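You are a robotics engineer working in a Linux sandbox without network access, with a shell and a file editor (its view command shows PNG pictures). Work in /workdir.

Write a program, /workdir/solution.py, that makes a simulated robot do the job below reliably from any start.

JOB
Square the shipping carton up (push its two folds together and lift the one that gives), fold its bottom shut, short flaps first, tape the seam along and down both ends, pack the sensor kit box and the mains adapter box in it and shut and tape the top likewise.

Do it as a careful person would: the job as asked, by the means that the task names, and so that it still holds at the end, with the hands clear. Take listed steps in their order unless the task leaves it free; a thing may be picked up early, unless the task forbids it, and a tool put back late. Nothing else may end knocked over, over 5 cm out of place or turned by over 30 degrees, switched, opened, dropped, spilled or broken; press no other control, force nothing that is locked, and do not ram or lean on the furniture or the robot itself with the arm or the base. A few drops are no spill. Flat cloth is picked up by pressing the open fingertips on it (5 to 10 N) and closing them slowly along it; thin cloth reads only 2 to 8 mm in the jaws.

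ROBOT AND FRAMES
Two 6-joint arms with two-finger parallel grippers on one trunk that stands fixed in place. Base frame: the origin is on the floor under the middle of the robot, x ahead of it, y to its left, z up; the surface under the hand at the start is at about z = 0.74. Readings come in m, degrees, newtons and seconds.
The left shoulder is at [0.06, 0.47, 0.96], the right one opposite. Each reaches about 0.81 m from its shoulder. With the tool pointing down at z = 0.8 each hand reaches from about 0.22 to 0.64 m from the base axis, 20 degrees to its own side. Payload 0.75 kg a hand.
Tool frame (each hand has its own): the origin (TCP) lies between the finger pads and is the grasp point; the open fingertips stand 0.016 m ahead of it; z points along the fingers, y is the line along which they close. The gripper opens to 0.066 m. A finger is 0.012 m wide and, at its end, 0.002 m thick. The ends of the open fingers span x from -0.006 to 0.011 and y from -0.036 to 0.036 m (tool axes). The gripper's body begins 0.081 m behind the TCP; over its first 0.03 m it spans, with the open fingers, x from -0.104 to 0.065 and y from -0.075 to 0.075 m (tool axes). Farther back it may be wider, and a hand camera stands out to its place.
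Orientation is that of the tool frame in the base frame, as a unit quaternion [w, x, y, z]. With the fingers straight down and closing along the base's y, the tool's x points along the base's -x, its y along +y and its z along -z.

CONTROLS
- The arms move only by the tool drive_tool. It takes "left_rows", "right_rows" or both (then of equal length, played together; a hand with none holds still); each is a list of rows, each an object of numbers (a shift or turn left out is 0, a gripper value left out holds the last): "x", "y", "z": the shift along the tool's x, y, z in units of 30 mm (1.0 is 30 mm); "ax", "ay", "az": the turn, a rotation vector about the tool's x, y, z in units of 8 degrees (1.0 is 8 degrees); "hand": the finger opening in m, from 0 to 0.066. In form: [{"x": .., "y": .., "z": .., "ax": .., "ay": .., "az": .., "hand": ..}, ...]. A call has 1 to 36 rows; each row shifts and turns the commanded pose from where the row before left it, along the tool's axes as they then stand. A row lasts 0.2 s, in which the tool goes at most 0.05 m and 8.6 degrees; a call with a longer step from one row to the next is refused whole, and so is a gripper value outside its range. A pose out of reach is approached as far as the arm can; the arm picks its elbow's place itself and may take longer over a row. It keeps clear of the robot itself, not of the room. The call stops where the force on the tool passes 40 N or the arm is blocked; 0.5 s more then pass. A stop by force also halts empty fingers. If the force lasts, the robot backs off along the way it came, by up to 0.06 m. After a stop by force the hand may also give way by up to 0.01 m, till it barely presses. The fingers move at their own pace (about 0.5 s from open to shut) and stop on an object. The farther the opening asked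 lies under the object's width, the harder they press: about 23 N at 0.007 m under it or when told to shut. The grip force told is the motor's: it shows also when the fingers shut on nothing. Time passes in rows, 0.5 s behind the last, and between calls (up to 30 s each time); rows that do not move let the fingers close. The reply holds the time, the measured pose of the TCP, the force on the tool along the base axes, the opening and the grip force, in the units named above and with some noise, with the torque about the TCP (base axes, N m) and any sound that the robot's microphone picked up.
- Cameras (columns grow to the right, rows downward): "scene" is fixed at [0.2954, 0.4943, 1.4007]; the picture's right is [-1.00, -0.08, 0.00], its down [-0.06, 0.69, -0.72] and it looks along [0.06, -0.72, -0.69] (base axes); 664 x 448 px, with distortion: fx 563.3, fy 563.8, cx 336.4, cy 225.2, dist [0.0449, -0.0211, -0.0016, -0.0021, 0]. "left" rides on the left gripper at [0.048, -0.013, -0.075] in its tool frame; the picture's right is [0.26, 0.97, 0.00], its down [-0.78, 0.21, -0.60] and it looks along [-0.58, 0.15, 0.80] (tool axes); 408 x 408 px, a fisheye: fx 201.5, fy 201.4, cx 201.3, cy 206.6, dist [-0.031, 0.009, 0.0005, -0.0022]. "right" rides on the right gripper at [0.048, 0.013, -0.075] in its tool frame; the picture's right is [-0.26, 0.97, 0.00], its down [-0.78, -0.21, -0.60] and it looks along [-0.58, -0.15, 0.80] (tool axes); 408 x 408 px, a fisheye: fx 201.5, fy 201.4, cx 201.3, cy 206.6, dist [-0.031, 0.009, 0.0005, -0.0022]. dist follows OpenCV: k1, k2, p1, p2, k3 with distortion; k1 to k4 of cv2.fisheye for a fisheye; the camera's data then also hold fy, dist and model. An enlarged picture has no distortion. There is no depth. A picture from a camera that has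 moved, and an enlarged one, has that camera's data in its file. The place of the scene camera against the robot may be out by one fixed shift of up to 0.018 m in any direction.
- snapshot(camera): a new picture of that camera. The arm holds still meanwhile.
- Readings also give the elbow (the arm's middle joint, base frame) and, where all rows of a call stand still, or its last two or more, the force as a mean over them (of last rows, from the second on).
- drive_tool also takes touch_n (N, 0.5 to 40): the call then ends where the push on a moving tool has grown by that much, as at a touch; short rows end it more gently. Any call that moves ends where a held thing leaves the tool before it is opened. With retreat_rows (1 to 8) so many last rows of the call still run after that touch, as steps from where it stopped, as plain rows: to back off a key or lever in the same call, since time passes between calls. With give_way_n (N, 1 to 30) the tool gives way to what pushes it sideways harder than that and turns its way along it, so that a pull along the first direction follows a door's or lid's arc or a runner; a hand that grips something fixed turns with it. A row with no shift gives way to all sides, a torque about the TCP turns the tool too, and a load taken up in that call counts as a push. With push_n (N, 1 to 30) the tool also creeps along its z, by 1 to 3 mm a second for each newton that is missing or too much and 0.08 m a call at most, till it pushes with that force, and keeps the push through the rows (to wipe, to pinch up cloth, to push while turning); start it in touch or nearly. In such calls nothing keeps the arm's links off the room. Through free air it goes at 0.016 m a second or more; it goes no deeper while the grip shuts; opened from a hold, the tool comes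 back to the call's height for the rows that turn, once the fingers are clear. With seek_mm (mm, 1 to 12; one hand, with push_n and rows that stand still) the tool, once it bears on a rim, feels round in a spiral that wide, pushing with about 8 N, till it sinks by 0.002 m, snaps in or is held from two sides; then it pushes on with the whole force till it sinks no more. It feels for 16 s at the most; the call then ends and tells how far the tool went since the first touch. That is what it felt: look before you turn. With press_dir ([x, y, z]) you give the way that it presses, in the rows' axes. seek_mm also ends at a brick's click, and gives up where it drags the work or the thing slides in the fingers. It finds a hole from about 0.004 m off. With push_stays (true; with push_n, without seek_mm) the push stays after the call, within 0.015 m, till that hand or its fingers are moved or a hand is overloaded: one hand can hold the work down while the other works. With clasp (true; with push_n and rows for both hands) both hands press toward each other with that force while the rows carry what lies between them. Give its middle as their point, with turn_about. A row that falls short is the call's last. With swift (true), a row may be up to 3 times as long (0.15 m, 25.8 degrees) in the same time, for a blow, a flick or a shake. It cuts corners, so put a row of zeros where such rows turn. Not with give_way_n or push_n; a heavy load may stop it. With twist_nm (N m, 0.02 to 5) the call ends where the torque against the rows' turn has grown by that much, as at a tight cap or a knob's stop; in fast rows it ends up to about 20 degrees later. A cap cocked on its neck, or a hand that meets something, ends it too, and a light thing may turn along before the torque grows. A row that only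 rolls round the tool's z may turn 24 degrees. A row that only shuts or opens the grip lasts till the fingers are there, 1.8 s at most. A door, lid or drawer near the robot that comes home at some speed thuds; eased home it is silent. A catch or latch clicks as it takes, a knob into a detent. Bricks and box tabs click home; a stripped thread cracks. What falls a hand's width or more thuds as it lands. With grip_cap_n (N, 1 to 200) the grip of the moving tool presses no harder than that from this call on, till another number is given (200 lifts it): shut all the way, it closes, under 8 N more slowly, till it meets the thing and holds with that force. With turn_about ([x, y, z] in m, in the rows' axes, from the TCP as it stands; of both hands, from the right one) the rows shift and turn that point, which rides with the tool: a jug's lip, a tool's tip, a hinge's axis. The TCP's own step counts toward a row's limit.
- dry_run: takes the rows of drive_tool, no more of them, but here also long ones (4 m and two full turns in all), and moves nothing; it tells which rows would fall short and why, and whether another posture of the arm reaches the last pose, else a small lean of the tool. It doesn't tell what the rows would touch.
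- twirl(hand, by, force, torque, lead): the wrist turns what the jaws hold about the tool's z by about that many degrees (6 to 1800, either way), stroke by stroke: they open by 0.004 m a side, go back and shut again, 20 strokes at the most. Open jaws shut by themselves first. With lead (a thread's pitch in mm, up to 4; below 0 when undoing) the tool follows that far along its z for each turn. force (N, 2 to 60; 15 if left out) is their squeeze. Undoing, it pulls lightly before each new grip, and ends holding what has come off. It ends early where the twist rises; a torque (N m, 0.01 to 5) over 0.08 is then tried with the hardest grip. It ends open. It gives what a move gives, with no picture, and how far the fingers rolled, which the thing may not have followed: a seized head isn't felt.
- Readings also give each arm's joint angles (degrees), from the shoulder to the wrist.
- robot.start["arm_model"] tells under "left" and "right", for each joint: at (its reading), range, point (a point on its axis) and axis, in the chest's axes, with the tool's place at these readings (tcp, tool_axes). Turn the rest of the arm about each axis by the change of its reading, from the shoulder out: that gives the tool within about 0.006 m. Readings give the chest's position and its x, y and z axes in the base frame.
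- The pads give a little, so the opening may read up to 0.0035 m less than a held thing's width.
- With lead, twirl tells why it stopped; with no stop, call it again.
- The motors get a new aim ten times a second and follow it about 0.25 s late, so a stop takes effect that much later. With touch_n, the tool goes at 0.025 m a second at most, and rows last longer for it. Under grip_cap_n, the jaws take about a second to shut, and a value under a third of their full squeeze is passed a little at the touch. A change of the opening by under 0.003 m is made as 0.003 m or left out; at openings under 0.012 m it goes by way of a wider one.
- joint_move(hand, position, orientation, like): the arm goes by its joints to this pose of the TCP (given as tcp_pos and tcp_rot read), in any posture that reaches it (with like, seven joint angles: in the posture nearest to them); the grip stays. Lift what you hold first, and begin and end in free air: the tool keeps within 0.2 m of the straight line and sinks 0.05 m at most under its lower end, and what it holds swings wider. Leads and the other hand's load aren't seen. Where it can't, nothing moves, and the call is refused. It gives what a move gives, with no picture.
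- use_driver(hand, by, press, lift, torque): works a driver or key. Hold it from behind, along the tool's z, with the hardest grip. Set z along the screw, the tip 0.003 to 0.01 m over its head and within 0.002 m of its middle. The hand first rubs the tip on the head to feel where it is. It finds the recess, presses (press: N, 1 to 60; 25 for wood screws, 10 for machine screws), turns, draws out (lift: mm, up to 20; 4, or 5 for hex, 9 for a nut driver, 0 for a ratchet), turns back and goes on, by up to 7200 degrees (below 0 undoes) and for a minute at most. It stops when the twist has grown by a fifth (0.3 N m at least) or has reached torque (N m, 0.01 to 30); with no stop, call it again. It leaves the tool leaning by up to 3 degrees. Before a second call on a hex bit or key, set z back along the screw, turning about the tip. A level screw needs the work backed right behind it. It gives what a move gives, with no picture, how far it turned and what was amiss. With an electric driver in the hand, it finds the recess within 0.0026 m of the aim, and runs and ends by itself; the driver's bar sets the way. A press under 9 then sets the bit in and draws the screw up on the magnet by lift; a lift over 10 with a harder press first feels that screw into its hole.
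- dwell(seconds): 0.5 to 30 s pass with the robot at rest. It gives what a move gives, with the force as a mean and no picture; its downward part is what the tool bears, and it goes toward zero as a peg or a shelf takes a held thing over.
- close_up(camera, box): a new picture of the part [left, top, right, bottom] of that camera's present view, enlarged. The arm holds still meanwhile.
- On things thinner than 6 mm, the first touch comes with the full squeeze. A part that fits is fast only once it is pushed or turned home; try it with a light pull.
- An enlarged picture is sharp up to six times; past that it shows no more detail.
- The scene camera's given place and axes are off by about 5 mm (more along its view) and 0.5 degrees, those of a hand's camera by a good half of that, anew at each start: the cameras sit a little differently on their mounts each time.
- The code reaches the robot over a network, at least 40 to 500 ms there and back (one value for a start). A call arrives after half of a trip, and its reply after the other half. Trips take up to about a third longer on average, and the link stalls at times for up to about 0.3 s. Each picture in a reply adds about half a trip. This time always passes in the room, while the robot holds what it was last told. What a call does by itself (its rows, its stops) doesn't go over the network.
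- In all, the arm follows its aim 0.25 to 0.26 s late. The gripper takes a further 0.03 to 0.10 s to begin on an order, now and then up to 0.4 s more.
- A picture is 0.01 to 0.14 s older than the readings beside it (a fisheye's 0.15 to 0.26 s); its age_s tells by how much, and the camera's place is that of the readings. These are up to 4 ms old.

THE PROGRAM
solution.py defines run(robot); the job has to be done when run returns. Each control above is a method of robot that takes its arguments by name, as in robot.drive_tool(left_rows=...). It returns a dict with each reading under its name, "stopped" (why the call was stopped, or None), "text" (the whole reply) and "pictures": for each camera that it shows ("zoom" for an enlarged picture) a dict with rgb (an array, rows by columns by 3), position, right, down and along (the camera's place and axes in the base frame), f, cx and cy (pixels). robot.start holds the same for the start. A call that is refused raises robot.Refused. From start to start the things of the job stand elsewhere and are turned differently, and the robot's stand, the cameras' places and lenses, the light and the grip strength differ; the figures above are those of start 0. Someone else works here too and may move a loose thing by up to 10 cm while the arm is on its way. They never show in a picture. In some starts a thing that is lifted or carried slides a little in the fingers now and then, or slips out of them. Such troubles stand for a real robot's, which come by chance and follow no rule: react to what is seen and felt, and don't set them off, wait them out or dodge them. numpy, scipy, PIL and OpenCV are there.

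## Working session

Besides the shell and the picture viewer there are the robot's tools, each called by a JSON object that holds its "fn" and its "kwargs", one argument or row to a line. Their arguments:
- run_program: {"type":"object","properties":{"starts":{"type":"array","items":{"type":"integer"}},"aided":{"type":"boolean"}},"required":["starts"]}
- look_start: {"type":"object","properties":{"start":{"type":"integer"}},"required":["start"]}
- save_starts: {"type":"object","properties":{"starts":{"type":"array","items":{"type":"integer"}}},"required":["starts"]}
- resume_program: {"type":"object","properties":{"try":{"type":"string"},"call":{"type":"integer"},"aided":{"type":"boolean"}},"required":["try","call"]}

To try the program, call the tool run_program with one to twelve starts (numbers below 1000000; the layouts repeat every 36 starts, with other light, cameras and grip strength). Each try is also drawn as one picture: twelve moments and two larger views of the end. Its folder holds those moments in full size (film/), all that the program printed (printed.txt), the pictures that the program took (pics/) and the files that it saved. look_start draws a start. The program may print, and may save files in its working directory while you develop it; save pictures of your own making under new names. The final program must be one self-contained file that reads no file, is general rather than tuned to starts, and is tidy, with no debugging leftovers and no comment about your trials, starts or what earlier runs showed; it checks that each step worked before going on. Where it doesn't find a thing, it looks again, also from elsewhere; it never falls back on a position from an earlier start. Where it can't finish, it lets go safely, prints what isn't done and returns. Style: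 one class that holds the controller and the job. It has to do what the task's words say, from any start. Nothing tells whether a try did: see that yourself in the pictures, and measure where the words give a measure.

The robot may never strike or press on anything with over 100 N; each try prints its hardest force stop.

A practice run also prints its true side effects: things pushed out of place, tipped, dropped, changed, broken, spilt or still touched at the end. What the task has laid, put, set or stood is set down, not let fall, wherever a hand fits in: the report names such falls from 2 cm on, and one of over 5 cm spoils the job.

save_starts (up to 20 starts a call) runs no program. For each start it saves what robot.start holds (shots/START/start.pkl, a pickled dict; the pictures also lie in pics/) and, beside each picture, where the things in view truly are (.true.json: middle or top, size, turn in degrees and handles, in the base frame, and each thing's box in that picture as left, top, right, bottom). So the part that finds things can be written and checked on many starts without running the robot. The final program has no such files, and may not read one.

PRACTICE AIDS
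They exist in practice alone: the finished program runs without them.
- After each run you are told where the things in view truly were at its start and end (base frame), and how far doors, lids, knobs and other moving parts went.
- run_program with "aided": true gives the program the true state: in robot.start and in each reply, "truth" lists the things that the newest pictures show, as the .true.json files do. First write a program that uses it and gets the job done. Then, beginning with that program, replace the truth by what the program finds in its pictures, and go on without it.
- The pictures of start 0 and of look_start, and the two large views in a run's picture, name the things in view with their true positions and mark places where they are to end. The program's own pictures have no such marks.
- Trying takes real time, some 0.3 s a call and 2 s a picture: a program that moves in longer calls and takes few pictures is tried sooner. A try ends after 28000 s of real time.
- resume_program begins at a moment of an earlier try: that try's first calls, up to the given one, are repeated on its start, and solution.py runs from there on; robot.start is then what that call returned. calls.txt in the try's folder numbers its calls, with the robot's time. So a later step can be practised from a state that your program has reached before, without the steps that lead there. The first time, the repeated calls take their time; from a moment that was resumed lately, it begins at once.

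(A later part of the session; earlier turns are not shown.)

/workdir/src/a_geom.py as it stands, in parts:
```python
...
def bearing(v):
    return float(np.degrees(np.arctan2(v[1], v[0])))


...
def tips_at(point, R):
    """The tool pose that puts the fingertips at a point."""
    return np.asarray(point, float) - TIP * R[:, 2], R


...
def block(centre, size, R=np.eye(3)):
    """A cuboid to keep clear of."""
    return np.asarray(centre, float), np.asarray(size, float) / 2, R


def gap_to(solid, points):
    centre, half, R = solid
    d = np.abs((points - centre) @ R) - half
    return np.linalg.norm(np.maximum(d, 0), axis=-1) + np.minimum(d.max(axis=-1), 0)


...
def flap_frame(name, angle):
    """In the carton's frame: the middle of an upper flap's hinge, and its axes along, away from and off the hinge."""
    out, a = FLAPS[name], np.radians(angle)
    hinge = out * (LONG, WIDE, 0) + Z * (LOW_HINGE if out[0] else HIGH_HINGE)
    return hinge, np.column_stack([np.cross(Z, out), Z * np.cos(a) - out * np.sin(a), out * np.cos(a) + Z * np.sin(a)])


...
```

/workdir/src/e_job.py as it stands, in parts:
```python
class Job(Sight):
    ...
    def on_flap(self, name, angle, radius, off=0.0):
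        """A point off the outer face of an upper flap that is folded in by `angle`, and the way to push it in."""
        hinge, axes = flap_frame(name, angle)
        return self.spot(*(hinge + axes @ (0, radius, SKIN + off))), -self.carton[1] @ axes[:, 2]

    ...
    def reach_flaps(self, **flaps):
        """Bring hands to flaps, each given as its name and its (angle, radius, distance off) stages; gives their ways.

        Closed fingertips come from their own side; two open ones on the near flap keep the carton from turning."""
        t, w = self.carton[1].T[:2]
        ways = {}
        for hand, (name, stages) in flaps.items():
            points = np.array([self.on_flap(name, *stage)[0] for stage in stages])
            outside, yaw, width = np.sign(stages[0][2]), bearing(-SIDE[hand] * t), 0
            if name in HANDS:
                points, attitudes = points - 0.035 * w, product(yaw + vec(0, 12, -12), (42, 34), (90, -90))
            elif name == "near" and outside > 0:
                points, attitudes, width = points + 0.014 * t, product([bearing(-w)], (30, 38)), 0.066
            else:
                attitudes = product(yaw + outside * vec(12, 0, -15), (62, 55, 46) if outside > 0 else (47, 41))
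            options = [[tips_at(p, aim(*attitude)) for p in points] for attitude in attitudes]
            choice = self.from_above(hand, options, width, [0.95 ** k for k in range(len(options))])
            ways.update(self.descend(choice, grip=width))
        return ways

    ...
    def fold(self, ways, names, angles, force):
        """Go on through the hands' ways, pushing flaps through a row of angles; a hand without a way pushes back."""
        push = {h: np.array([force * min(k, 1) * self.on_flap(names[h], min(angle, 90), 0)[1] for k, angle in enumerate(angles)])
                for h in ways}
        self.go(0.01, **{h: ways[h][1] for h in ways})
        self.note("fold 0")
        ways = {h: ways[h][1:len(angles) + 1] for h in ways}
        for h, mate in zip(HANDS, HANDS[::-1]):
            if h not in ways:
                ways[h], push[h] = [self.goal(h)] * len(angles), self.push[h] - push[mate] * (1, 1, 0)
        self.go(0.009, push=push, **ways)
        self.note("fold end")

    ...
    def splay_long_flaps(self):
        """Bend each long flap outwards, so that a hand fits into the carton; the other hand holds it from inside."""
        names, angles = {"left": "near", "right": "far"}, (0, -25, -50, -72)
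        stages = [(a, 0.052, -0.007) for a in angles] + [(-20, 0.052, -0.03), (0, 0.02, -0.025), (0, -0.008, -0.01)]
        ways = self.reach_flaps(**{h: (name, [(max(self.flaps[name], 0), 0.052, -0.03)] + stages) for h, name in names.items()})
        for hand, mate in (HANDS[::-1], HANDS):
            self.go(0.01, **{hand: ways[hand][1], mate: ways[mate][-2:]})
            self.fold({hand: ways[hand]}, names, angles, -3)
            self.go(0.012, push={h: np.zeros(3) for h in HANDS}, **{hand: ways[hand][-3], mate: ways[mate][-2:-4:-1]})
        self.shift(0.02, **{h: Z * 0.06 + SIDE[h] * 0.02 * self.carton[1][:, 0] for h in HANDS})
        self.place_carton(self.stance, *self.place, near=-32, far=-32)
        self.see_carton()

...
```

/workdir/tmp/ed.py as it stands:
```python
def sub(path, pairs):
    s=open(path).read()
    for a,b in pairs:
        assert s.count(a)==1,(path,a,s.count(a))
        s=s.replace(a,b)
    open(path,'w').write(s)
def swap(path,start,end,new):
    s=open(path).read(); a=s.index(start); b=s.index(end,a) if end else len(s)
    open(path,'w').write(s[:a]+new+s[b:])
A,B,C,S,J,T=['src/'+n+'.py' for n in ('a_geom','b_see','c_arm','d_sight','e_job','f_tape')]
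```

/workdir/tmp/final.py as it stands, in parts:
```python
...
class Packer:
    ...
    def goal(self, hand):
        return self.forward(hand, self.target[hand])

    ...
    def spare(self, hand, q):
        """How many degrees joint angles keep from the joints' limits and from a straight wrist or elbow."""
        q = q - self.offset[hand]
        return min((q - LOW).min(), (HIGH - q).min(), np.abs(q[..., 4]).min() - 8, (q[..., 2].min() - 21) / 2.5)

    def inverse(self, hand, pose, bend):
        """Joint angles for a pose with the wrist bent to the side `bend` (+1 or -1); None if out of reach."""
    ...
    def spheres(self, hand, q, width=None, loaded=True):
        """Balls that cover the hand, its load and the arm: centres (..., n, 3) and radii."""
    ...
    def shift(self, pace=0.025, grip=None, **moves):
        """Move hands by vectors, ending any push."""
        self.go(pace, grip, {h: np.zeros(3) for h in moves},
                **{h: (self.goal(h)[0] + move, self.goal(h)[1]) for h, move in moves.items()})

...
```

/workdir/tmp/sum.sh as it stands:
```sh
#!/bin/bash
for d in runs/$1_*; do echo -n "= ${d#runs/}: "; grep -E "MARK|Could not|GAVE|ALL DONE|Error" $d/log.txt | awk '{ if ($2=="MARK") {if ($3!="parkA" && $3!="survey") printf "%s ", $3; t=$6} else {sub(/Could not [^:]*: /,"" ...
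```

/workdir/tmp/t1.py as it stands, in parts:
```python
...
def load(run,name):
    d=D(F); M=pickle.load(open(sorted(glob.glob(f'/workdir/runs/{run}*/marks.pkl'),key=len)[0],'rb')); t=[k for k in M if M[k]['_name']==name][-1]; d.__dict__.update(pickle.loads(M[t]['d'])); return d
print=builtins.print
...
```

```bash
cd /workdir && ls runs/113_start14 && grep -n -B6 -A8 "Could not" runs/113_start14/log.txt | cut -c1-250 | head -60; cat dev/aid.py dev/harness.py dev/all.py go.sh tmp/off.sh
```

```text
calls.txt
film
film.png
log.txt
marks.pkl
pics
printed.txt
solution.py
views.pkl
61-   tape [1 1 1 1 1 1 1 1 1 1] [1 1 1 1]
62-== MARK taped1 call 296 t=529.6 real=948
63-[312] inv true 380 0 90 2 90 90 90 90 | guess 10 0 0 | fit 6 -3 -0 -2 -0 -0 -0 -0 [0.68 0.23]
64-[328] upr true 372 2 89 -2 -0 0 1 -0 | guess 18 -2 1 | fit -0 0 0 0 -1 -2 0 -1 [0.63]
65-== MARK flipped call 328 t=605.2 real=1074
66-  !![339] stopped in row 8 (left hand): the force on the tool passed its limit at 40 N (the readings are from after the stop); the commanded pose is now the measured one
67:Could not pack the mains adapter box: stopped in row 8 (left hand): the force on the tool passed its limit at 40 N.
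68-   at call 339 627.2 ['pack', 'splay_long_flaps', 'fold', 'go', 'play']
69-[351] upr true 397 17 101 -2 5 1 -1 -1 | guess -25 -15 -11 | fit 5 -1 0 -1 -0 0 3 -2 [12.    0.66]
70-[367] upr true 386 1 90 -3 5 1 -1 -1 | guess 4 -1 -0 | fit 6 -0 -0 0 0 -1 2 -6 [0.61 0.61]
71-[390] upr true 386 -12 96 -3 6 0 -30 -29 | guess 7 13 -6 | fit 1 -1 -1 -1 -2 2 1 -0 [0.66 0.58]
72-   recheck mains adapter box [ 0.0988  0.0858 -0.5253] 0.96
73-   mains  err [7. 1.] 0.5
74-   confirm [5. 2. 0.] 0.7
75-   recheck mains adapter box [   0.3939   -0.0748 -174.1408] 0.63
class Aid:
    verbose=()
    use_truth=True
    def note(s,tag):
        if tag.startswith('pick '): print('  ',s.err(tag[5:])); return
        if tag=='trouble': print('   at call',s._n,s.state['time_s'],[l.split(', in ')[1].split()[0] for l in traceback.format_exc().split('\n') if ', in ' in l][1:]); return
        if tag=='pack': print('  ',s.err(PACK),s.things[PACK][0][:2],round(s.things[PACK][1])); return
        if not any(tag.startswith(v) for v in s.verbose): return
        if tag=='slid': print('   slid',*[((s.pose(h)[0]-s.goal(h)[0])*1000).round() for h in HANDS]); return
        if tag.startswith('gun'): s.call('snapshot',camera='scene'); g=s.T('red tape gun'); print(tag,g['centre'],g['handles'],g['yaw'],g['tilt'],s.state['right_force']); return
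        if tag.startswith('roll'): return s.true_roller(tag)
        if tag.startswith('steer'): print('        ',tag,round(s._hand[1],2),s.heard); return
        s.fl(tag); print('      ',*[f"{h[0]} dp={((s.pose(h)[0]-s.goal(h)[0])*1000).round()} F={np.round(s.state[h+'_force'])} w={s.opening(h)}" for h in HANDS])
        if tag.startswith('lower'): b=s._truth[tag[6:]]; print('    box',((vec(*b['centre'])-s.carton[0])@s.carton[1]*1000).round(),b['tilt'])
    def true_carton(s,stance=None,T=None,near=None):
        T=T or s._truth; stance=stance or s.stance; near=s.place[2] if near is None else near
        g=lambda k,f='centre':np.array(T['shipping carton '+k][f])
        t=g('left wall')-g('right wall'); c=(g('left wall')+g('right wall'))/2; yaw=bearing(t)
        swap=abs(wrap(yaw-near))>90; yaw=near+wrap(yaw-near,180)
        part='top' if stance=='upright' else 'bottom'
        a={k:float(T.get(f'shipping carton {k} {part} flap',{}).get('now',np.nan)) for k in('left','right','front','back')}
        front=(g('back wall')-c)@heading(yaw+90)<0 if stance!='lying' else True
        b=g('back wall')-c; sh=np.degrees(np.arcsin(np.clip(b@heading(yaw)/WIDE,-1,1)))*(-1 if front else 1)
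        return vec(c[0],c[1],yaw,sh,a['right' if swap else 'left'],a['left' if swap else 'right'],a['front' if front else 'back'],a['back' if front else 'front'])
    def seen(s,values,quality,guess):
        q=np.round(quality if len(quality)<4 else [len(quality),max(quality)],2)
        try: t=s.true_carton()
        except KeyError: print(f'[{s._n}] {s.stance[:3]}',values.round(3)[:2],values[2:].round().astype(int),q); return
        k=vec(1000,1000,1,1,1,1,1,1); I=lambda v:' '.join(f'{x:.0f}' for x in v)
        print(f'[{s._n}] {s.stance[:3]} true {I(t*k)} | guess {I(((guess-t)*k)[:3])} | fit {I((values-t)*k)}',q)
        s._views[-1]['carton']=(s.stance,guess,t)
    def true_gun(s):
        from scipy.optimize import least_squares
        s.call('snapshot',camera='scene'); g=s.T('red tape gun'); H=vec(*g['handles'][0]); p,R=s.pose('right'); G0=R@s.gun_in_hand[1]
        def res(v):
            G=rotation(v)@G0
            return np.r_[(G@(0.0933,0.0172,0)-(vec(*g['centre'])-H))/0.0005,(np.degrees(np.arccos(G[2,2]))-g['tilt'])/0.4,wrap(bearing(G[:,0])-g['yaw'])*np.hypot(*G[:2,0])/0.4,v/0.1]
        return H,rotation(least_squares(res,np.zeros(3)).x)@G0,G0
    def true_roller(s,tag=''):
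        H,G,G0=s.true_gun(); p,R=s.pose('right')
        r=H+G@ROLLER; nom=p+R@s.working_point['right']; c,y=s.tbox(); C=turn(2,s.place[2]+wrap(y-s.place[2],180))
        I=lambda v:' '.join(f'{x:.0f}' for x in v)
        print(f'[{s._n}]',tag[5:],'| true',I((r-c)@C*1000),'axle t,z',I(np.degrees(G[:,2]@C)[[0,2]]),'| read',I((nom-s.carton[0])@s.carton[1]*1000),'axle',I(np.degrees(G0[:,2]@s.carton[1])[[0,2]]),'| piv',I(np.degrees(rotvec(G0.T@G))),'F',I(vec(*s.state['right_force'])@C),'car',I((c-s.carton[0])@C*1000),round(wrap(y-s.place[2],180)),'w',round(1e3*s.opening('right'),1),s.heard[getattr(s,'_h',0):]); s._h=len(s.heard)
# dev-only helpers, exec'd after the src files
import pickle,glob,os,sys,time
np.set_printoptions(precision=4,suppress=True,linewidth=220)
OUT=[]
def DRAW(views,counts,D,M):
  k=0; OUT.clear()
  for view,n in zip(views,counts):
    im=cv2.resize(np.clip(view['colour'][:,:,::-1]-12,0,255).astype('u1'),None,fx=2,fy=2,interpolation=cv2.INTER_CUBIC)
    if n:
      for (a,b,_),nn,dd,mm in zip(*view['drawn'],D[k:k+n],M[k:k+n]):
        a,b=(a*0.75+b*0.25+nn*dd+0.25)*2,(b*0.75+a*0.25+nn*dd+0.25)*2
        cv2.line(im,tuple((a*16).astype(int)),tuple((b*16).astype(int)),(0,255,0) if mm>0.3 else (255,0,255),1,cv2.LINE_AA,4)
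    OUT.append(im); k+=n
TN={GUN:'red tape gun'}
def packtruth(T):
    b=T['shipping carton back wall']['centre']; l=T['shipping carton left wall']['centre']
    y=bearing(vec(*b)-l); c=vec(*b)-heading(y)*0.075
    return vec(c[0],c[1],y)
class DevMixin:
    _n=0
    def dev_init(s,src=None):
        s._truth={}; s._marks={}; s._views=[]; s._note(s.robot.start); s._t0=time.time()
        if src:
            now=s.robot.start; best=(9e9,)
            for f in glob.glob(f'/workdir/runs/{src}*/marks.pkl'):
                try: M=pickle.load(open(f,'rb'))
                except Exception: continue
                for t,m in M.items():
                    if abs(t-now['time_s'])<15:
                        d=pickle.loads(m['d']); e=sum(np.abs(d['target'][h]-d['offset'][h]-s.reading(h)[0]).sum() for h in HANDS)+2*abs(t-now['time_s'])
                        if e<best[0]: best=e,f,t,M
            e,f,t,M=best
            print('restored',f.split('/')[3],M[t]['_name'],t,now['time_s'],round(e,1)); s.__dict__.update(pickle.loads(M[t]['d'])); s._marks={k:v for k,v in M.items() if k<=t}
            pickle.dump(s._marks,open('marks.pkl','wb'))
    def _note(s,r):
        for t in r.get('truth',[]) or []: s._truth[t['name']]=dict(t,_n=s._n)
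    def call(s,name,**k):
        s._n+=1
        r=super().call(name,**k); s._note(r)
        ex=[l for l in r['text'].split('\n') if l and not l.startswith(('time_s','left_','right_','chest','left joints allow','right joints allow','stops so far')) and name not in ('close_up','snapshot','dry_run','joint_move')]
        if ex and not (all(l.startswith('heard: rip') and 'snap' not in l for l in ex)): print(f'  !![{s._n}]',' / '.join(ex)[:200])
        return r
    def look(s,hand):
        v=super().look(hand); v['n']=s._n
        s._views.append(dict(v,colour=np.clip(v['colour']-12+0.5,0,255).astype('u1'),truth=dict(s._truth),stance=getattr(s,'stance',None)))
        return v
    def save(s): pickle.dump(s._views,open('views.pkl','wb'))
    def mark(s,name):
        d={k:v for k,v in s.__dict__.items() if k not in('robot','views','state','_marks','_views','_t0','verbose') and not callable(v)}; d['_w']={h:s.opening(h) for h in HANDS}
        s._marks[s.state['time_s']]={'_name':name,'d':pickle.dumps(d)}
        pickle.dump(s._marks,open('marks.pkl','wb')); s.save(); print(f'== MARK {name} call {s._n} t={s.state["time_s"]} real={time.time()-s._t0:.0f}')
    def show(s,tag='',hs=HANDS):
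        for h in ([hs] if isinstance(hs,str) else hs):
            p,R=s.pose(h); pc,Rc=s.goal(h)
            print(f"[{s._n}] {tag} {h[0]} tip={s.tips(h).round(3)} dp={((p-pc)*1000).round()} F={np.round(s.state[h+'_force'])} w={s.opening(h)} q={s.joints(h).round()}")
    def T(s,k): return s._truth['shipping carton '+k] if 'shipping carton '+k in s._truth else s._truth[k]
    def tbox(s):
        W={k:s._truth.get(f'shipping carton {k} wall') for k in('left','right','back')}
        if not (W['left'] and W['right']): return np.zeros(3),0
        a,b=vec(*W['left']['centre']),vec(*W['right']['centre'])
        return (a+b)/2,bearing(a-b)
    def fl(s,tag='',snap=True):
        if 'truth' not in s.state and not s._truth: return
        if snap: s.call('snapshot',camera='scene')
        g=lambda k:s._truth.get('shipping carton '+k,{}).get('now',-99)
        c,y=s.tbox()
        part='top' if getattr(s,'stance','')=='upright' else 'bottom'
        print(f"[{s._n}] {tag} wall {g('left wall'):.0f}",*[f"{k[0]}{g(f'{k} {part} flap'):.0f}" for k in('left','right','front','back')],f"c={c.round(3)} yaw={y:.0f} tilt={s._truth.get('shipping carton',{}).get('tilt')}",end='')
    def true_place(s,name):
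        if name==PACK: return packtruth(s._truth)
        t=s._truth[TN.get(name,name)]; return vec(*(t['handles'][0] if name==GUN else t['centre'])[:2],t['yaw'])
    def err(s,name):
        try:
            c,y=s.things[name]; t=s.true_place(name); return f"{name[:6]} err {((c[:2]-t[:2])*1000).round()} {wrap(y-t[2],180 if name in BOXES else 360):.1f}"
        except KeyError: return name+' ?'
    def zoom(s,P,half=70,cam='scene'):
        sys.path.insert(0,'/workdir/dev'); import lib
        if cam!='scene' or not hasattr(s,'_scene'):
            c=s.call('snapshot',camera=cam)['pictures'][cam]
            if cam=='scene': s._scene=c
        else: c=s._scene
        H,W=c['rgb'].shape[:2]; u=lib.project(c,np.array(P))[0]; hx=half*W/H
        u=np.clip(u,[hx,half],[W-1-hx,H-1-half])
        return s.call('close_up',camera=cam,box=[int(b) for b in (u[0]-hx,u[1]-half,u[0]+hx,u[1]+half)])['pictures']['zoom']
import builtins
def print(*a,**k):
    with open('log.txt','a') as f: builtins.print(*a,file=f,**k)
for f in ('src/a_geom','src/b_see','src/c_arm','src/d_sight','src/e_job','src/f_tape','dev/harness','dev/aid'): exec(compile(open(f'/workdir/{f}.py').read(),f'/workdir/{f}.py','exec'))
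import traceback
NAMES='survey parkK popped stood shut1 taped1 flipped A K shut2 taped2'.split()
class D(Aid,DevMixin,Tape):
    def do(d,first=None,upto=None):
        "first = first step to run"
        S=list(zip(NAMES,d.steps()))
        try:
            for n,(what,f) in S[NAMES.index(first) if first else 0:NAMES.index(upto)+1 if upto else None]:
                if not d.succeeds(what,f): print('GAVE UP',n); break
                d.mark(n)
            else:
                if not upto: d.stand_by(*HANDS); print('ALL DONE')
        except Exception: print(''.join(traceback.format_exc().splitlines(True)[-9:]))
        d.save()
#!/bin/bash
# go.sh SRC FIRST UPTO [verbose] [pre python] [post python]
cat > /workdir/solution.py <<F
exec(open('/workdir/dev/all.py').read())
def run(robot):
    d=D(robot); d.dev_init(${1:+'$1'}); d.verbose=tuple('$4'.split())
    $5
    d.do('$2','$3')
    $6
F
mkdir -p /workdir/hist; cat /workdir/src/*.py > /workdir/hist/$(date +%d%H%M%S).py
#!/bin/bash
# off.sh RUN FIRST UPTO
rm -f /tmp/off/log.txt; cd /workdir; timeout 500 python -W ignore dev/offline.py $1 $2 ${3:-taped2} 2>&1 | tr '\n' ' '; echo; grep -v -E "true|^   (confirm|recheck)" /tmp/off/log.txt | cut -c1-150 | tail -${4:-25}
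```

```bash
cd /workdir && tmp/sum.sh 113 2>&1 | sed 's/stopped in row \([0-9]*\) (\([a-z]*\) hand): the force on the tool passed its limit a/F\1\2/g' | cut -c1-420; cat tmp/t1.py
```

```text
= 113_start10: parkK lined popped stood short shut1 carried mid laid taped1 flipped [F5left] A K near shut2 carried mid laid taped2 [ALL DONE] t=1278.1
= 113_start12: parkK lined popped stood short shut1 carried mid laid taped1 flipped [F8left] [F8left] A [the long flaps don't stay open.] K near [the far flap didn't go down.] shut2 carried mid [the roller is stuck.] [can't find the carton.] [no room to tape the carton.] [GAVE UP taped2] t=1265.8
= 113_start13: parkK lined popped stood short shut1 carried [the roller is stuck.] [no hand can reach.] [no hand can reach.] [GAVE UP taped1] t=418.8
= 113_start14: parkK lined popped stood short shut1 carried mid laid taped1 flipped [F8left] A K near shut2 carried mid laid taped2 [ALL DONE] t=1093.2
= 113_start16: parkK lined popped stood short shut1 carried mid laid taped1 flipped [F8left] [F8left] [F8left] [GAVE UP A] t=638.9
= 113_start17: parkK lined [the flat carton doesn't open.] lined [the flat carton doesn't open.] lined [the flat carton doesn't open.] [GAVE UP popped] t=255.4
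= 113_start19: parkK lined popped stood short shut1 carried mid laid taped1 flipped [F8left] [the long flaps don't stay open.] [F8left] [GAVE UP A] t=695.1
= 113_start20: parkK lined popped stood short shut1 carried mid laid taped1 flipped A [can't find the sensor kit box.] K near [the far flap didn't go down.] shut2 carried [the roller is stuck.] carried [the roller is stuck.] carried mid [the roller is stuck.] [GAVE UP taped2] t=1342.9
= 113_start21: parkK lined popped stood short shut1 carried mid laid taped1 flipped A K near shut2 carried mid laid taped2 [ALL DONE] t=1118.6
= 113_start3: parkK lined popped stood short shut1 carried mid laid taped1 flipped [F8left] [F8left] [can't find the carton.] [GAVE UP A] t=587.6
= 113_start6: parkK lined popped stood short shut1 carried mid laid taped1 flipped A [the sensor kit box isn't in the carton.] [no hand can reach.] [no hand can reach.] [GAVE UP K] t=737.1
= 113_start9: parkK lined popped stood short [the far flap didn't go down.] shut1 carried mid laid taped1 flipped [F8left] A K near [the far flap didn't go down.] shut2 carried [the roller is stuck.] carried mid laid taped2 [ALL DONE] t=1566.9
import pickle,glob
exec(open('/workdir/dev/all.py').read())
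class F: start=pickle.load(open('/workdir/shots/0/start.pkl','rb'))
def load(run,name):
    d=D(F); M=pickle.load(open(sorted(glob.glob(f'/workdir/runs/{run}*/marks.pkl'),key=len)[0],'rb')); t=[k for k in M if M[k]['_name']==name][-1]; d.__dict__.update(pickle.loads(M[t]['d'])); return d
print=builtins.print
def why(d,options,ignore,width,bends=(1,-1),top=4):
    out=[]
    for k,(h,way,m) in enumerate(options):
        for bend in bends:
            p=d.follow(h,between(way),bend)
            if p is not None:
                g={n:round(1000*d.clearance(h,p,['mate',*[i for i in ignore if i in('table','load')]]+[x for x in d.solids if x!=n],width).min()) for n in ['-']+list(d.solids) if n not in ignore}
                out.append((min(g.values()),h,k,bend,round(d.spare(h,p),1),{n:v for n,v in g.items() if v<6 and (n=='-' or v<g['-'])}))
    print('  reachable',len(out),'of',len(options))
    for o in sorted(out,key=lambda o:-o[0])[:top]: print('   ',o)
def spy(d):
    old=d.choose
    def choose(options,ignore=(),width=None,bends=(1,-1)):
        r=old(options,ignore,width,bends)
        if r[0] is None: why(d,options,ignore,width,bends)
        return r
    d.choose=choose
def solids(d):
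    for k,s in d.solids.items(): print('   ',k,(s[0]-s[1])[:2].round(3),(s[0]+s[1])[:2].round(3))
```

```bash
cd /workdir && ls hist | tail -8; f=$(ls hist/* | tail -12); for x in $f; do echo $x $(grep -c "47, 41" $x); done; x=$(grep -L "47, 41" hist/* | tail -1); echo $x; grep -n -A14 "def splay_long_flaps" $x; grep -n "attitudes = product(yaw + outside" $x
```

```text
26090748.py
26090839.py
26090927.py
26091107.py
26091156.py
26100747.py
26101900.py
26102024.py
hist/26075842.py 0
hist/26075907.py 0
hist/26084059.py 0
hist/26085910.py 0
hist/26090748.py 0
hist/26090839.py 0
hist/26090927.py 0
hist/26091107.py 1
hist/26091156.py 1
hist/26100747.py 1
hist/26101900.py 1
hist/26102024.py 1
hist/26090927.py
1500:    def splay_long_flaps(self):
1501-        """Bend the long flaps outwards, so that a hand fits into the carton."""
1502-        names, angles = {"left": "near", "right": "far"}, (0, -25, -50, -72)
1503-        stages = [(a, 0.052, -0.007) for a in angles] + [(-25, 0.052, -0.03)]
1504-        t = self.carton[1][:, 0]
1505-        ways = self.reach_flaps(**{h: (name, [(max(self.flaps[name], 0), 0.052, -0.03)] + stages) for h, name in names.items()})
1506-        self.fold(ways, names, angles, -2.5)
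1507-        self.go(0.012, push={h: np.zeros(3) for h in HANDS}, **{h: ways[h][-1] for h in HANDS})
1508-        self.shift(0.02, **{h: Z * 0.06 + SIDE[h] * 0.02 * t for h in HANDS})
1509-        self.place_carton(self.stance, *self.place, near=-32, far=-32)
1510-        self.see_carton()
1511-
1512-    # ---- packing
1513-
1514-    def deck_grips(self, name):
1382:                attitudes = product(yaw + outside * vec(12, 0, -15), (62, 55, 46))
```

View /workdir/runs/113_start16/film.png

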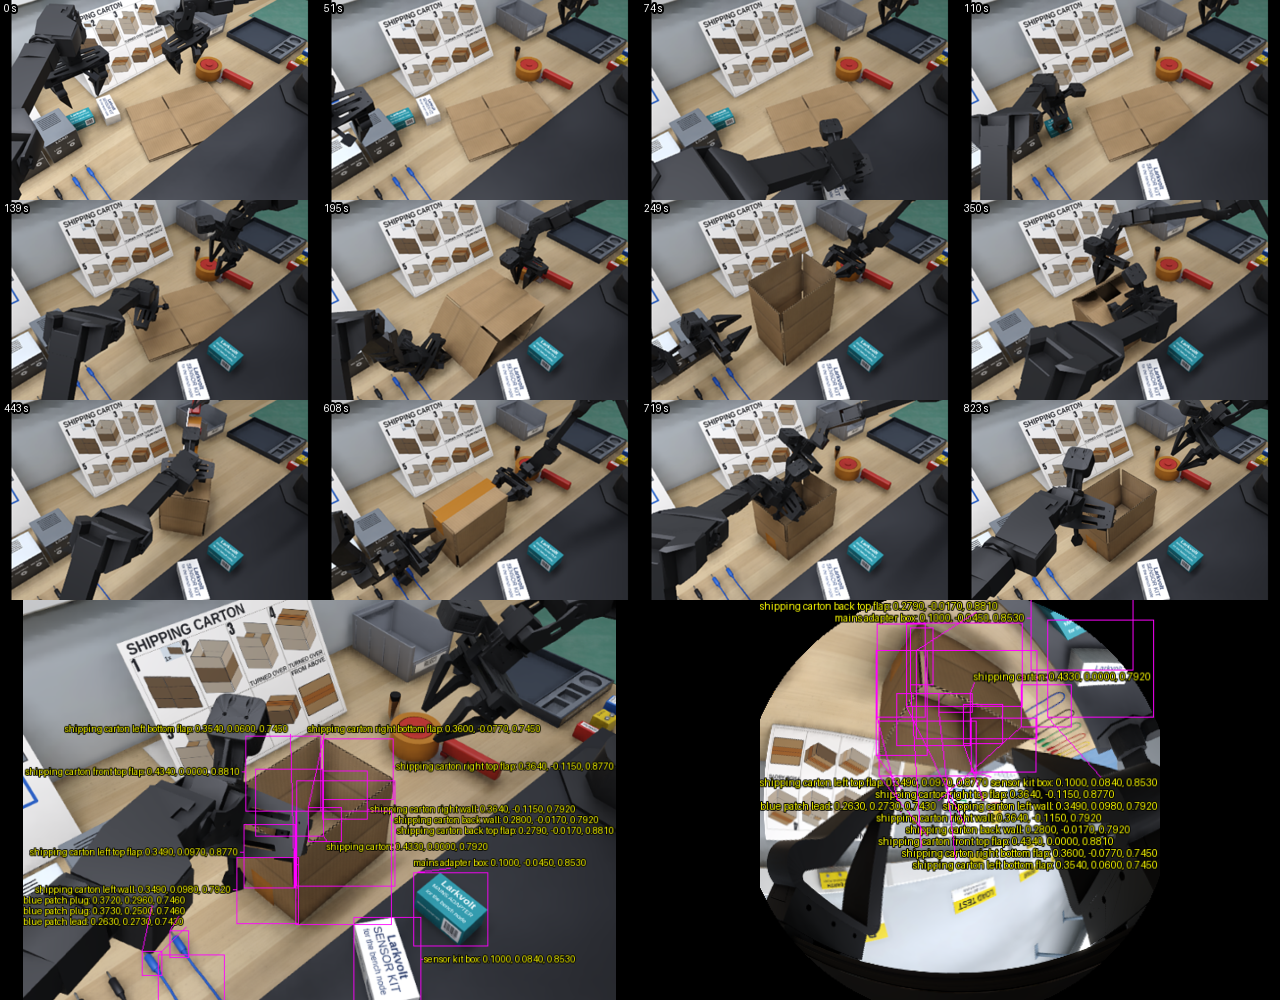

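```bash
cd /workdir && cat > tmp/t20.py <<'E'
exec(open('/workdir/tmp/t1.py').read())
d=load('113_start14','flipped')
t,w=d.carton[1].T[:2]
def solid(name,angle):
    hinge,axes=flap_frame(name,angle); c,C=d.carton
    return block(c+C@(hinge+axes[:,1]*FLAP/2),(2*abs(axes[:,0]@(LONG,WIDE,0)),FLAP,2*SKIN),C@axes)
def test(pitch,dy,back,al=0.0):
    names={"left":"near","right":"far"}; out=[]; Q={}
    st=[(0,0.052,-0.03)]+[(a,0.052,-0.007) for a in (0,-25,-50,-72)]+[back]
    for h,n in names.items():
        yaw=bearing(-SIDE[h]*t)+dy
        P=[tips_at(d.on_flap(n,*s)[0]+al*SIDE[h]*t,aim(yaw,pitch)) for s in st]
        qs=[d.inverse(h,p,1) for p in P]
        if any(q is None for q in qs): qs=[d.inverse(h,p,-1) for p in P]
        if any(q is None for q in qs): return h+' unreachable'
        Q[h]=qs; g=[]
        for q,s in zip(qs,st):
            pts,r=d.spheres(h,q,0)
            g.append((min((gap_to(solid(h,0),pts[4*0:15])-r[:15]).min() for _ in [0]), (gap_to(solid(n,s[0]),pts[8:15])-r[8:15]).min()))
        out.append(h[0]+' short '+' '.join(f'{1000*a:.0f}' for a,b in g)+' long '+' '.join(f'{1000*b:.0f}' for a,b in g)+f' spare {min(d.spare(h,q) for q in qs):.0f}')
    def hh(a,b):
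        (p,r),(p2,r2)=d.spheres('left',a,0),d.spheres('right',b,0)
        return 1000*(np.linalg.norm(p[:,None]-p2,axis=-1)-r[:,None]-r2).min()
    return ' | '.join(out)+f" | hh start {hh(Q['left'][0],Q['right'][0]):.0f} {hh(Q['left'][0],Q['right'][-1]):.0f} {hh(Q['left'][-1],Q['right'][0]):.0f} {hh(Q['left'][1],Q['right'][-1]):.0f}"
for pitch in (47,55,62,70):
    for dy in (-12,0,15):
        print(pitch,dy,test(pitch,dy,(0,-0.008,-0.01)))
E
python -W ignore tmp/t20.py
```

```text
47 -12 l short 5 5 4 9 19 -21 long 21 4 13 23 28 -12 spare 26 | r short 5 5 3 -9 -6 -15 long 36 23 33 39 36 -12 spare 20 | hh start 41 42 42 55
47 0 l short 5 6 18 31 22 -15 long 5 2 4 12 21 -29 spare 14 | r short 5 5 3 6 15 -20 long 24 6 15 25 29 -29 spare 17 | hh start 49 63 63 77
47 15 left unreachable
55 -12 l short 20 20 18 18 21 -14 long 29 17 24 33 41 -12 spare 28 | r short 21 21 18 7 1 -8 long 46 30 40 49 49 -12 spare 17 | hh start 29 21 21 39
55 0 l short 20 21 28 36 37 -12 long 18 16 19 26 35 -22 spare 18 | r short 20 20 17 15 16 -13 long 33 19 26 36 42 -22 spare 14 | hh start 41 39 39 56
55 15 l short 23 33 48 42 29 10 long 16 27 26 29 36 -21 spare 10 | r short 20 21 28 36 29 -12 long 18 16 19 26 35 -21 spare 6 | hh start 42 61 61 78
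62 -12 l short 33 33 31 29 28 -6 long 37 28 33 43 51 -9 spare 26 | r short 34 34 32 21 12 -1 long 53 38 47 57 59 -9 spare 13 | hh start 12 12 12 34
62 0 l short 33 33 39 43 46 -4 long 29 27 30 38 46 -17 spare 26 | r short 33 33 30 26 23 -5 long 41 29 36 46 53 -15 spare 10 | hh start 21 23 23 43
62 15 l short 36 43 55 53 41 15 long 27 35 35 40 47 -15 spare 20 | r short 33 33 38 41 41 -5 long 29 27 30 38 47 -19 spare 2 | hh start 34 39 39 58
70 -12 l short 47 47 46 43 39 4 long 46 39 44 53 62 -10 spare 23 | r short 49 49 47 37 27 10 long 58 47 55 65 70 -5 spare 7 | hh start 6 12 12 33
70 0 l short 48 48 52 53 53 6 long 40 39 42 49 58 -17 spare 24 | r short 48 48 45 39 33 5 long 50 41 47 56 65 -8 spare 3 | hh start 5 17 17 39
70 15 right unreachable
```

```bash
cd /workdir && for f in runs/{09[5-9],10[0-9],11[0-3]}*/log.txt; do awk -v f=$(basename $(dirname $f)) '/upr true/{ if (!(done) && ($10<-8 || $11<-8)) {print f, prev, "->", $4,$5,$6, $8,$9,$10,$11; n++; if ($10<-18 && $11<-18) done=1}; prev=$4" "$5" "$6 }' $f; done | head -70
```

```text
100_start30  -> 376 -3 88 0 0 -25 -30
103_start5 371 -4 87 -> 369 3 89 0 -1 -29 -25
108_start15 372 3 89 -> 371 6 91 0 0 -30 -30
111_start0 376 1 90 -> 378 6 93 1 -1 -32 -17
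111_start0 378 6 93 -> 379 6 94 1 -1 -32 -17
111_start0 379 6 94 -> 380 1 93 1 -1 -32 -17
111_start0 380 1 93 -> 378 2 92 105 89 50 -16
111_start1 365 1 89 -> 368 -2 91 1 -1 -28 -23
111_start11 410 4 90 -> 414 -1 90 0 -2 -28 -26
111_start15 370 4 90 -> 379 5 91 0 -0 -30 -12
111_start15 379 5 91 -> 379 5 91 0 -0 -30 -12
111_start15 379 5 91 -> 394 -2 92 0 1 -36 -12
111_start15 394 -2 92 -> 394 -2 92 0 1 -36 -12
111_start15 394 -2 92 -> 405 -5 89 0 0 -49 -12
111_start15 405 -5 89 -> 405 -5 89 0 0 -49 -12
111_start2 376 -2 88 -> 374 2 91 -1 -2 -25 -17
111_start2 374 2 91 -> 374 2 91 -1 -2 -25 -17
111_start2 374 2 91 -> 376 -3 91 -1 -1 -25 -17
111_start2 376 -3 91 -> 370 -6 89 105 89 50 -17
111_start4 376 -4 89 -> 378 -2 93 1 -1 -31 -14
111_start4 378 -2 93 -> 378 -2 93 1 -1 -31 -14
111_start4 378 -2 93 -> 394 -4 93 1 -0 -40 -14
111_start4 394 -4 93 -> 394 -4 93 1 -0 -40 -14
111_start4 394 -4 93 -> 410 -11 95 1 1 -43 -14
111_start4 410 -11 95 -> 410 -11 95 1 1 -43 -14
111_start5 373 -3 87 -> 366 3 92 -1 -2 -6 -9
111_start5 366 3 92 -> 366 3 92 -1 -2 -6 -9
111_start5 366 3 92 -> 376 6 93 -1 -1 -33 -10
111_start5 376 6 93 -> 376 6 93 -1 -1 -33 -10
111_start5 376 6 93 -> 410 4 97 -1 -2 -38 -10
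111_start5 410 4 97 -> 410 4 97 -1 -2 -38 -10
111_start7 374 2 90 -> 374 8 96 1 -2 -29 -13
111_start7 374 8 96 -> 374 8 96 1 -2 -29 -13
111_start7 374 8 96 -> 392 3 98 1 -2 -36 -15
111_start7 392 3 98 -> 392 2 98 1 -2 -36 -15
111_start7 392 2 98 -> 413 2 96 2 -2 -44 -15
111_start7 413 2 96 -> 414 -1 97 1 -1 -44 -15
111_start7 414 -1 97 -> 390 -3 90 1 -1 -44 -15
111_start7 390 -3 90 -> 384 -5 87 105 89 50 -15
111_start8 388 0 89 -> 386 5 91 0 -2 -27 -18
111_start8 386 5 91 -> 388 5 91 0 -2 -27 -18
111_start8 388 5 91 -> 388 -1 91 0 -1 -27 -18
111_start8 388 -1 91 -> 384 -3 90 105 89 51 -18
113_start10 380 -1 95 -> 378 -16 99 1 1 -27 -29
113_start12 384 -1 90 -> 381 22 93 5 -1 -22 -9
113_start12 381 22 93 -> 382 19 93 5 -1 -22 -7
113_start12 382 19 93 -> 391 1 96 6 -0 -34 -8
113_start12 391 1 96 -> 391 1 96 6 -0 -34 -8
113_start12 391 1 96 -> 397 2 82 6 14 -37 -24
113_start14 386 1 90 -> 386 -12 96 6 0 -30 -29
113_start20 382 -6 88 -> 383 -17 91 1 -0 -30 -42
113_start21 332 0 90 -> 327 -12 98 1 -0 -26 -30
113_start6 402 -3 89 -> 398 -16 91 1 -1 -31 -30
113_start9 384 -15 92 -> 380 -36 91 1 0 -26 -30
```

```bash
cd /workdir && cat >> tmp/t20.py <<'E'
print()
for pitch in (55,58,62):
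    for dy in (-18,-12,-5):
      for back in ((-18,0.028,-0.005),(-48,0.028,-0.005)):
        print(pitch,dy,back[0],test(pitch,dy,back))
E
python -W ignore tmp/t20.py | tail -18; diff <(grep -A14 "def splay_long" hist/26075907.py) <(grep -A14 "def splay_long" hist/26090927.py); ls -la --time-style=full-iso runs | grep -E "10[0-9]_|11[0-3]_" | awk '{print $7,$9}' | cut -c1-8,19- | sort -k2 | uniq -f1 | head -50 | tr '\n' ';'
```

```text
55 -18 -18 l short 20 20 17 12 12 -3 long 36 21 29 39 44 16 spare 27 | r short 22 22 20 9 -2 2 long 45 38 47 55 52 27 spare 18 | hh start 23 28 28 45
55 -18 -48 l short 20 20 17 12 12 -9 long 36 21 29 39 44 36 spare 27 | r short 22 22 20 9 -2 -2 long 45 38 47 55 52 37 spare 18 | hh start 23 37 37 50
55 -12 -18 l short 20 20 18 18 21 -4 long 29 17 24 33 41 7 spare 28 | r short 21 21 18 7 1 -1 long 46 30 40 49 49 24 spare 17 | hh start 29 36 36 54
55 -12 -48 l short 20 20 18 18 21 -5 long 29 17 24 33 41 29 spare 28 | r short 21 21 18 7 1 -6 long 46 30 40 49 49 37 spare 17 | hh start 29 44 44 64
55 -5 -18 l short 20 20 23 28 33 -1 long 21 15 19 28 37 -2 spare 22 | r short 20 20 17 10 9 -3 long 39 23 31 41 45 19 spare 15 | hh start 37 46 46 64
55 -5 -48 l short 20 20 23 28 33 5 long 21 15 19 28 37 21 spare 22 | r short 20 20 17 10 9 -8 long 39 23 31 41 45 39 spare 15 | hh start 37 54 54 73
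58 -18 -18 l short 26 26 23 17 15 3 long 39 25 33 43 48 18 spare 26 | r short 28 28 26 15 4 7 long 48 40 50 58 56 29 spare 17 | hh start 16 24 24 37
58 -18 -48 l short 26 26 23 17 15 -3 long 39 25 33 43 48 39 spare 26 | r short 28 28 26 15 4 3 long 48 40 50 58 56 40 spare 17 | hh start 16 34 34 42
58 -12 -18 l short 25 25 24 23 24 2 long 32 22 28 37 45 9 spare 27 | r short 27 27 24 13 5 5 long 49 34 43 52 53 26 spare 15 | hh start 21 31 31 50
58 -12 -48 l short 25 25 24 23 24 0 long 32 22 28 37 45 33 spare 27 | r short 27 27 24 13 5 -0 long 49 34 43 52 53 40 spare 15 | hh start 21 40 40 58
58 -5 -18 l short 25 25 28 32 35 4 long 26 20 24 33 42 2 spare 25 | r short 26 26 23 15 12 3 long 42 27 35 45 50 21 spare 14 | hh start 28 39 39 58
58 -5 -48 l short 25 25 28 32 35 9 long 26 20 24 33 42 25 spare 25 | r short 26 26 23 15 12 -2 long 42 27 35 45 50 42 spare 14 | hh start 28 48 48 68
62 -18 -18 l short 33 33 30 24 21 10 long 43 30 37 47 54 20 spare 25 | r short 36 36 33 23 11 15 long 52 44 53 62 62 31 spare 14 | hh start 9 23 23 26
62 -18 -48 l short 33 33 30 24 21 5 long 43 30 37 47 54 43 spare 25 | r short 36 36 33 23 11 10 long 52 44 53 62 62 44 spare 14 | hh start 9 27 27 33
62 -12 -18 l short 33 33 31 29 28 10 long 37 28 33 43 51 13 spare 26 | r short 34 34 32 21 12 13 long 53 38 47 57 59 29 spare 13 | hh start 12 26 26 41
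62 -12 -48 l short 33 33 31 29 28 7 long 37 28 33 43 51 37 spare 26 | r short 34 34 32 21 12 8 long 53 38 47 57 59 44 spare 13 | hh start 12 37 37 48
62 -5 -18 l short 33 33 35 37 38 12 long 31 27 31 39 48 7 spare 27 | r short 33 33 31 23 17 11 long 46 32 40 50 56 24 spare 11 | hh start 17 31 31 53
62 -5 -48 l short 33 33 35 37 38 14 long 31 27 31 39 48 30 spare 27 | r short 33 33 31 23 17 5 long 46 32 40 50 56 46 spare 11 | hh start 17 42 42 64
04:41:55 100_start30;05:00:36 101_start1;05:05:12 102_start1;05:45:39 103_start0;05:14:53 103_start12;05:59:39 103_start14;05:14:18 103_start17;05:13:08 103_start2;05:16:06 103_start24;05:28:27 103_start3;05:29:04 103_start30;06:02:10 103_start5;05:26:55 103_start7;06:27:40 104_start14;06:47:36 105_start7;07:18:48 106_start10;07:18:20 106_start11;07:15:55 106_start13;07:17:02 106_start15;07:05:33 106_start16;07:11:09 106_start18;07:21:45 106_start19;07:18:17 106_start24;07:17:41 106_start27;07:15:36 106_start28;07:17:48 106_start4;07:13:32 106_start8;07:34:40 107_start0;07:48:45 107_start10;07:34:50 107_start11;07:47:43 107_start15;07:36:22 107_start16;07:35:05 107_start18;07:40:11 107_start19;07:52:39 107_start27;07:35:41 107_start28;07:48:30 107_start4;08:29:55 108_start0;08:23:02 108_start10;08:26:16 108_start11;08:36:38 108_start15;08:23:23 108_start16;08:30:58 108_start18;08:34:38 108_start24;08:35:41 108_start27;08:20:13 108_start4;08:33:07 108_start8;08:58:14 109_start0;09:06:56 110_start0;10:00:19 111_start0;
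```

```bash
cd /workdir && cat > tmp/e.py <<'E'
from ed import *
sub(J,[('''(62, 55, 46) if outside > 0 else (47, 41))''','''(62, 55, 46) if outside > 0 else (62, 58))'''),
('''pushing flaps through a row of angles; a hand without a way pushes back."""''','''pushing flaps through a row of angles; a hand without a flap pushes back."""'''),
('''for k, angle in enumerate(angles)])
                for h in ways}''','''for k, angle in enumerate(angles)])
                for h in names}'''),
('''            if h not in ways:
                ways[h], push[h] = [self.goal(h)] * len(angles), self.push[h] - push[mate] * (1, 1, 0)
''','''            if h not in names:
                ways[h], push[h] = ways.get(h, [self.goal(h)] * len(angles)), self.push[h] - push[mate] * (1, 1, 0)
''')])
swap(J,'''        """Bend each long flap outwards''','''        self.shift(0.02, **{h: Z * 0.06 + SIDE''','''        """Bend each long flap outwards, so that a hand fits into the carton; the other hand bears low on the other flap."""
        names, angles, rests = {"left": "near", "right": "far"}, (0, -25, -50, -72), {"left": self.flaps["near"], "right": -30}
        bending = [(angle, 0.052, -0.007) for angle in angles] + [(-20, 0.052, -0.03)]
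        backing = {h: [(rests[h] - give, 0.034, -0.006) for give in (0, 14, 22, 14)] for h in HANDS}
        ways = self.reach_flaps(**{h: (name, [(max(self.flaps[name], 0), 0.052, -0.03), *bending, *backing[h]]) for h, name in names.items()})
        for hand, mate in (HANDS[::-1], HANDS):
            self.fold({hand: ways[hand], mate: ways[mate][-5:]}, {hand: names[hand]}, angles, -3)
            self.go(0.012, push={h: np.zeros(3) for h in HANDS}, **{h: ways[h][-5] for h in HANDS})
''')
E
PYTHONPATH=tmp python tmp/e.py; grep -n -A16 "def splay_long" src/e_job.py; echo; sed -n '/MARK A/,$p' runs/113_start12/log.txt | cut -c1-170
```

```text
553:    def splay_long_flaps(self):
554-        """Bend each long flap outwards, so that a hand fits into the carton; the other hand bears low on the other flap."""
555-        names, angles, rests = {"left": "near", "right": "far"}, (0, -25, -50, -72), {"left": self.flaps["near"], "right": -30}
556-        bending = [(angle, 0.052, -0.007) for angle in angles] + [(-20, 0.052, -0.03)]
557-        backing = {h: [(rests[h] - give, 0.034, -0.006) for give in (0, 14, 22, 14)] for h in HANDS}
558-        ways = self.reach_flaps(**{h: (name, [(max(self.flaps[name], 0), 0.052, -0.03), *bending, *backing[h]]) for h, name in names.items()})
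559-        for hand, mate in (HANDS[::-1], HANDS):
560-            self.fold({hand: ways[hand], mate: ways[mate][-5:]}, {hand: names[hand]}, angles, -3)
561-            self.go(0.012, push={h: np.zeros(3) for h in HANDS}, **{h: ways[h][-5] for h in HANDS})
562-        self.shift(0.02, **{h: Z * 0.06 + SIDE[h] * 0.02 * self.carton[1][:, 0] for h in HANDS})
563-        self.place_carton(self.stance, *self.place, near=-32, far=-32)
564-        self.see_carton()
565-
566-    # ---- packing
567-
568-    def deck_grips(self, name):
569-        centre, yaw = self.things[name]

== MARK A call 426 t=828.3 real=1482
[449] upr true 391 1 96 -3 6 -0 -34 -8 | guess -9 15 -3 | fit -1 -2 0 1 -0 -0 0 -1 [0.73 0.74]
Could not pack the sensor kit box: the long flaps don't stay open.
   at call 449 871.0 ['pack', 'require']
[453] upr true 391 1 96 -3 6 -0 -34 -8 | guess -1 -2 0 | fit 1 -3 -0 1 -1 -0 -0 -1 [0.72 0.72]
[477] upr true 397 2 82 -2 6 14 -37 -24 | guess -6 -4 14 | fit -1 -3 -0 0 -1 1 0 -3 [6.   0.76]
   recheck sensor kit box [  0.1022  -0.0487 -59.653 ] 0.87
   sensor err [-3. -1.] -0.7
   confirm [ 2. -1.  0.] 0.77
   recheck sensor kit box [  0.4023  -0.0029 171.9037] 0.79
[510] upr true 397 -1 82 -2 6 14 -37 -24 | guess -1 -1 -0 | fit 0 -2 -0 0 0 1 -0 -2 [0.74 0.74]
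== MARK K call 510 t=971.9 real=1706
[527] upr true 392 5 88 -2 6 14 -37 -24 | guess -3 -5 2 | fit 0 -4 -0 0 1 1 -0 -2 [0.73 0.73]
[564] upr true 388 -3 85 -2 105 89 50 -24 | guess 4 4 2 | fit -1 -2 -0 1 -1 1 0 -1 [0.73]
   let up near 64 10
== MARK near call 564 t=1084.5 real=1878
[585] upr true 354 -3 87 -2 105 89 46 36 | guess 33 -2 -2 | fit 2 -4 -0 -1 -1 -1 1 -1 [0.7]
   let up far 6 19
Could not fold its top shut: the far flap didn't go down.
   at call 585 1126.1 ['shut_top', 'let_up', 'require']
[589] upr true 354 -3 87 -2 105 89 46 36 | guess 2 -4 -0 | fit 1 -3 -0 0 -1 -1 1 -1 [0.7]
== MARK shut2 call 589 t=1129.1 real=1938
   station [  0.39   -0.155 127.   ] 8
  !![601] left hand out of reach, approached as far as the arm can: row 12 (row 12: the arm can't take that pose from this posture; short by 0.007 m and 7.0 degrees)
[605] upr true 394 -152 126 -2 105 89 46 36 | guess -4 -4 1 | fit -2 -2 0 -0 -1 1 2 -1 [0.71 0.3 ]
== MARK carried call 605 t=1169.4 real=1966
   recheck tape gun [ 0.3434 -0.5041  2.206 ] 0.87
   tape g err [ 0. -2.] 0.2
   handle [2. 0. 2.] 0.87
         steer 0 0 0.83 
   confirm [-1.  1. -0.] 0.71
         steer -135 1 11 > -0 | 0.83 
         steer -120 5 7 > -3 | 0.83 
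         steer -120 3 17 > -5 | 0.79 
         steer -121 -0 37 > -5 | 0.85 
         steer -139 1 7 > -1 | 0.81 
         steer -120 4 -0 > -4 | 0.82  rip
         steer -120 6 16 > -7 | 0.82 
         steer -120 7 32 > -12 | 0.84 
         steer -121 0 47 > -12 | 0.82 
         steer -114 -6 69 > -9 | 0.83 
         steer -100 1 66 > -9 | 0.83 
         steer -84 -2 62 > -8 | 0.82 
         steer -54 7 52 > -12 | 0.79 
  !![661] heard: snap
         steer -15 -3 55 > -11 | 0.79  snap
== MARK mid call 665 t=1265.8 real=2200
         steer -11 -5 56 > -8 | 0.77 
         steer -9 -8 60 > -3 | 0.8 
Could not tape its top: the roller is stuck.
   at call 671 1280.1 ['tape', 'lay_strip', 'follow_seam']
   recheck tape gun [ 0.3476 -0.5058  1.7914] 0.88
Could not tape its top: can't find the carton.
   at call 691 1348.0 ['recover', 'see_carton']
[699] upr true 456 -69 255 -2 82 104 34 0 | guess -64 -84 -129 | fit 33 16 -90 2 22 -15 56 90 [136.     0.59]
   station [  0.39   -0.155 127.   ] 0
   station [  0.415  -0.155 127.   ] 0
   station [  0.365  -0.155 127.   ] 0
   station [  0.39   -0.135 127.   ] 0
   station [  0.415  -0.135 127.   ] 0
   station [  0.365  -0.135 127.   ] 0
   station [  0.39   -0.175 127.   ] 0
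   station [  0.415  -0.175 127.   ] 0
   station [  0.365  -0.175 127.   ] 0
   station [  0.39   -0.155 122.   ] 0
   station [  0.415  -0.155 122.   ] 0
   station [  0.365  -0.155 122.   ] 0
   station [  0.39   -0.175 122.   ] 0
   station [  0.415  -0.175 122.   ] 0
   station [  0.365  -0.175 122.   ] 0
   station [  0.39   -0.155 132.   ] 0
   station [  0.365  -0.155 132.   ] 0
   station [  0.39   -0.135 132.   ] 0
   station [  0.365  -0.135 132.   ] 0
   station [  0.39   -0.175 132.   ] 0
   station [  0.365  -0.175 132.   ] 0
Could not tape its top: no room to tape the carton.
   at call 699 1389.9 ['tape', 'taping_place']
[703] upr true 456 -69 255 -2 82 104 34 0 | guess 33 16 -90 | fit 21 -40 -87 2 22 -15 56 90 [150.     0.47]
GAVE UP taped2
```

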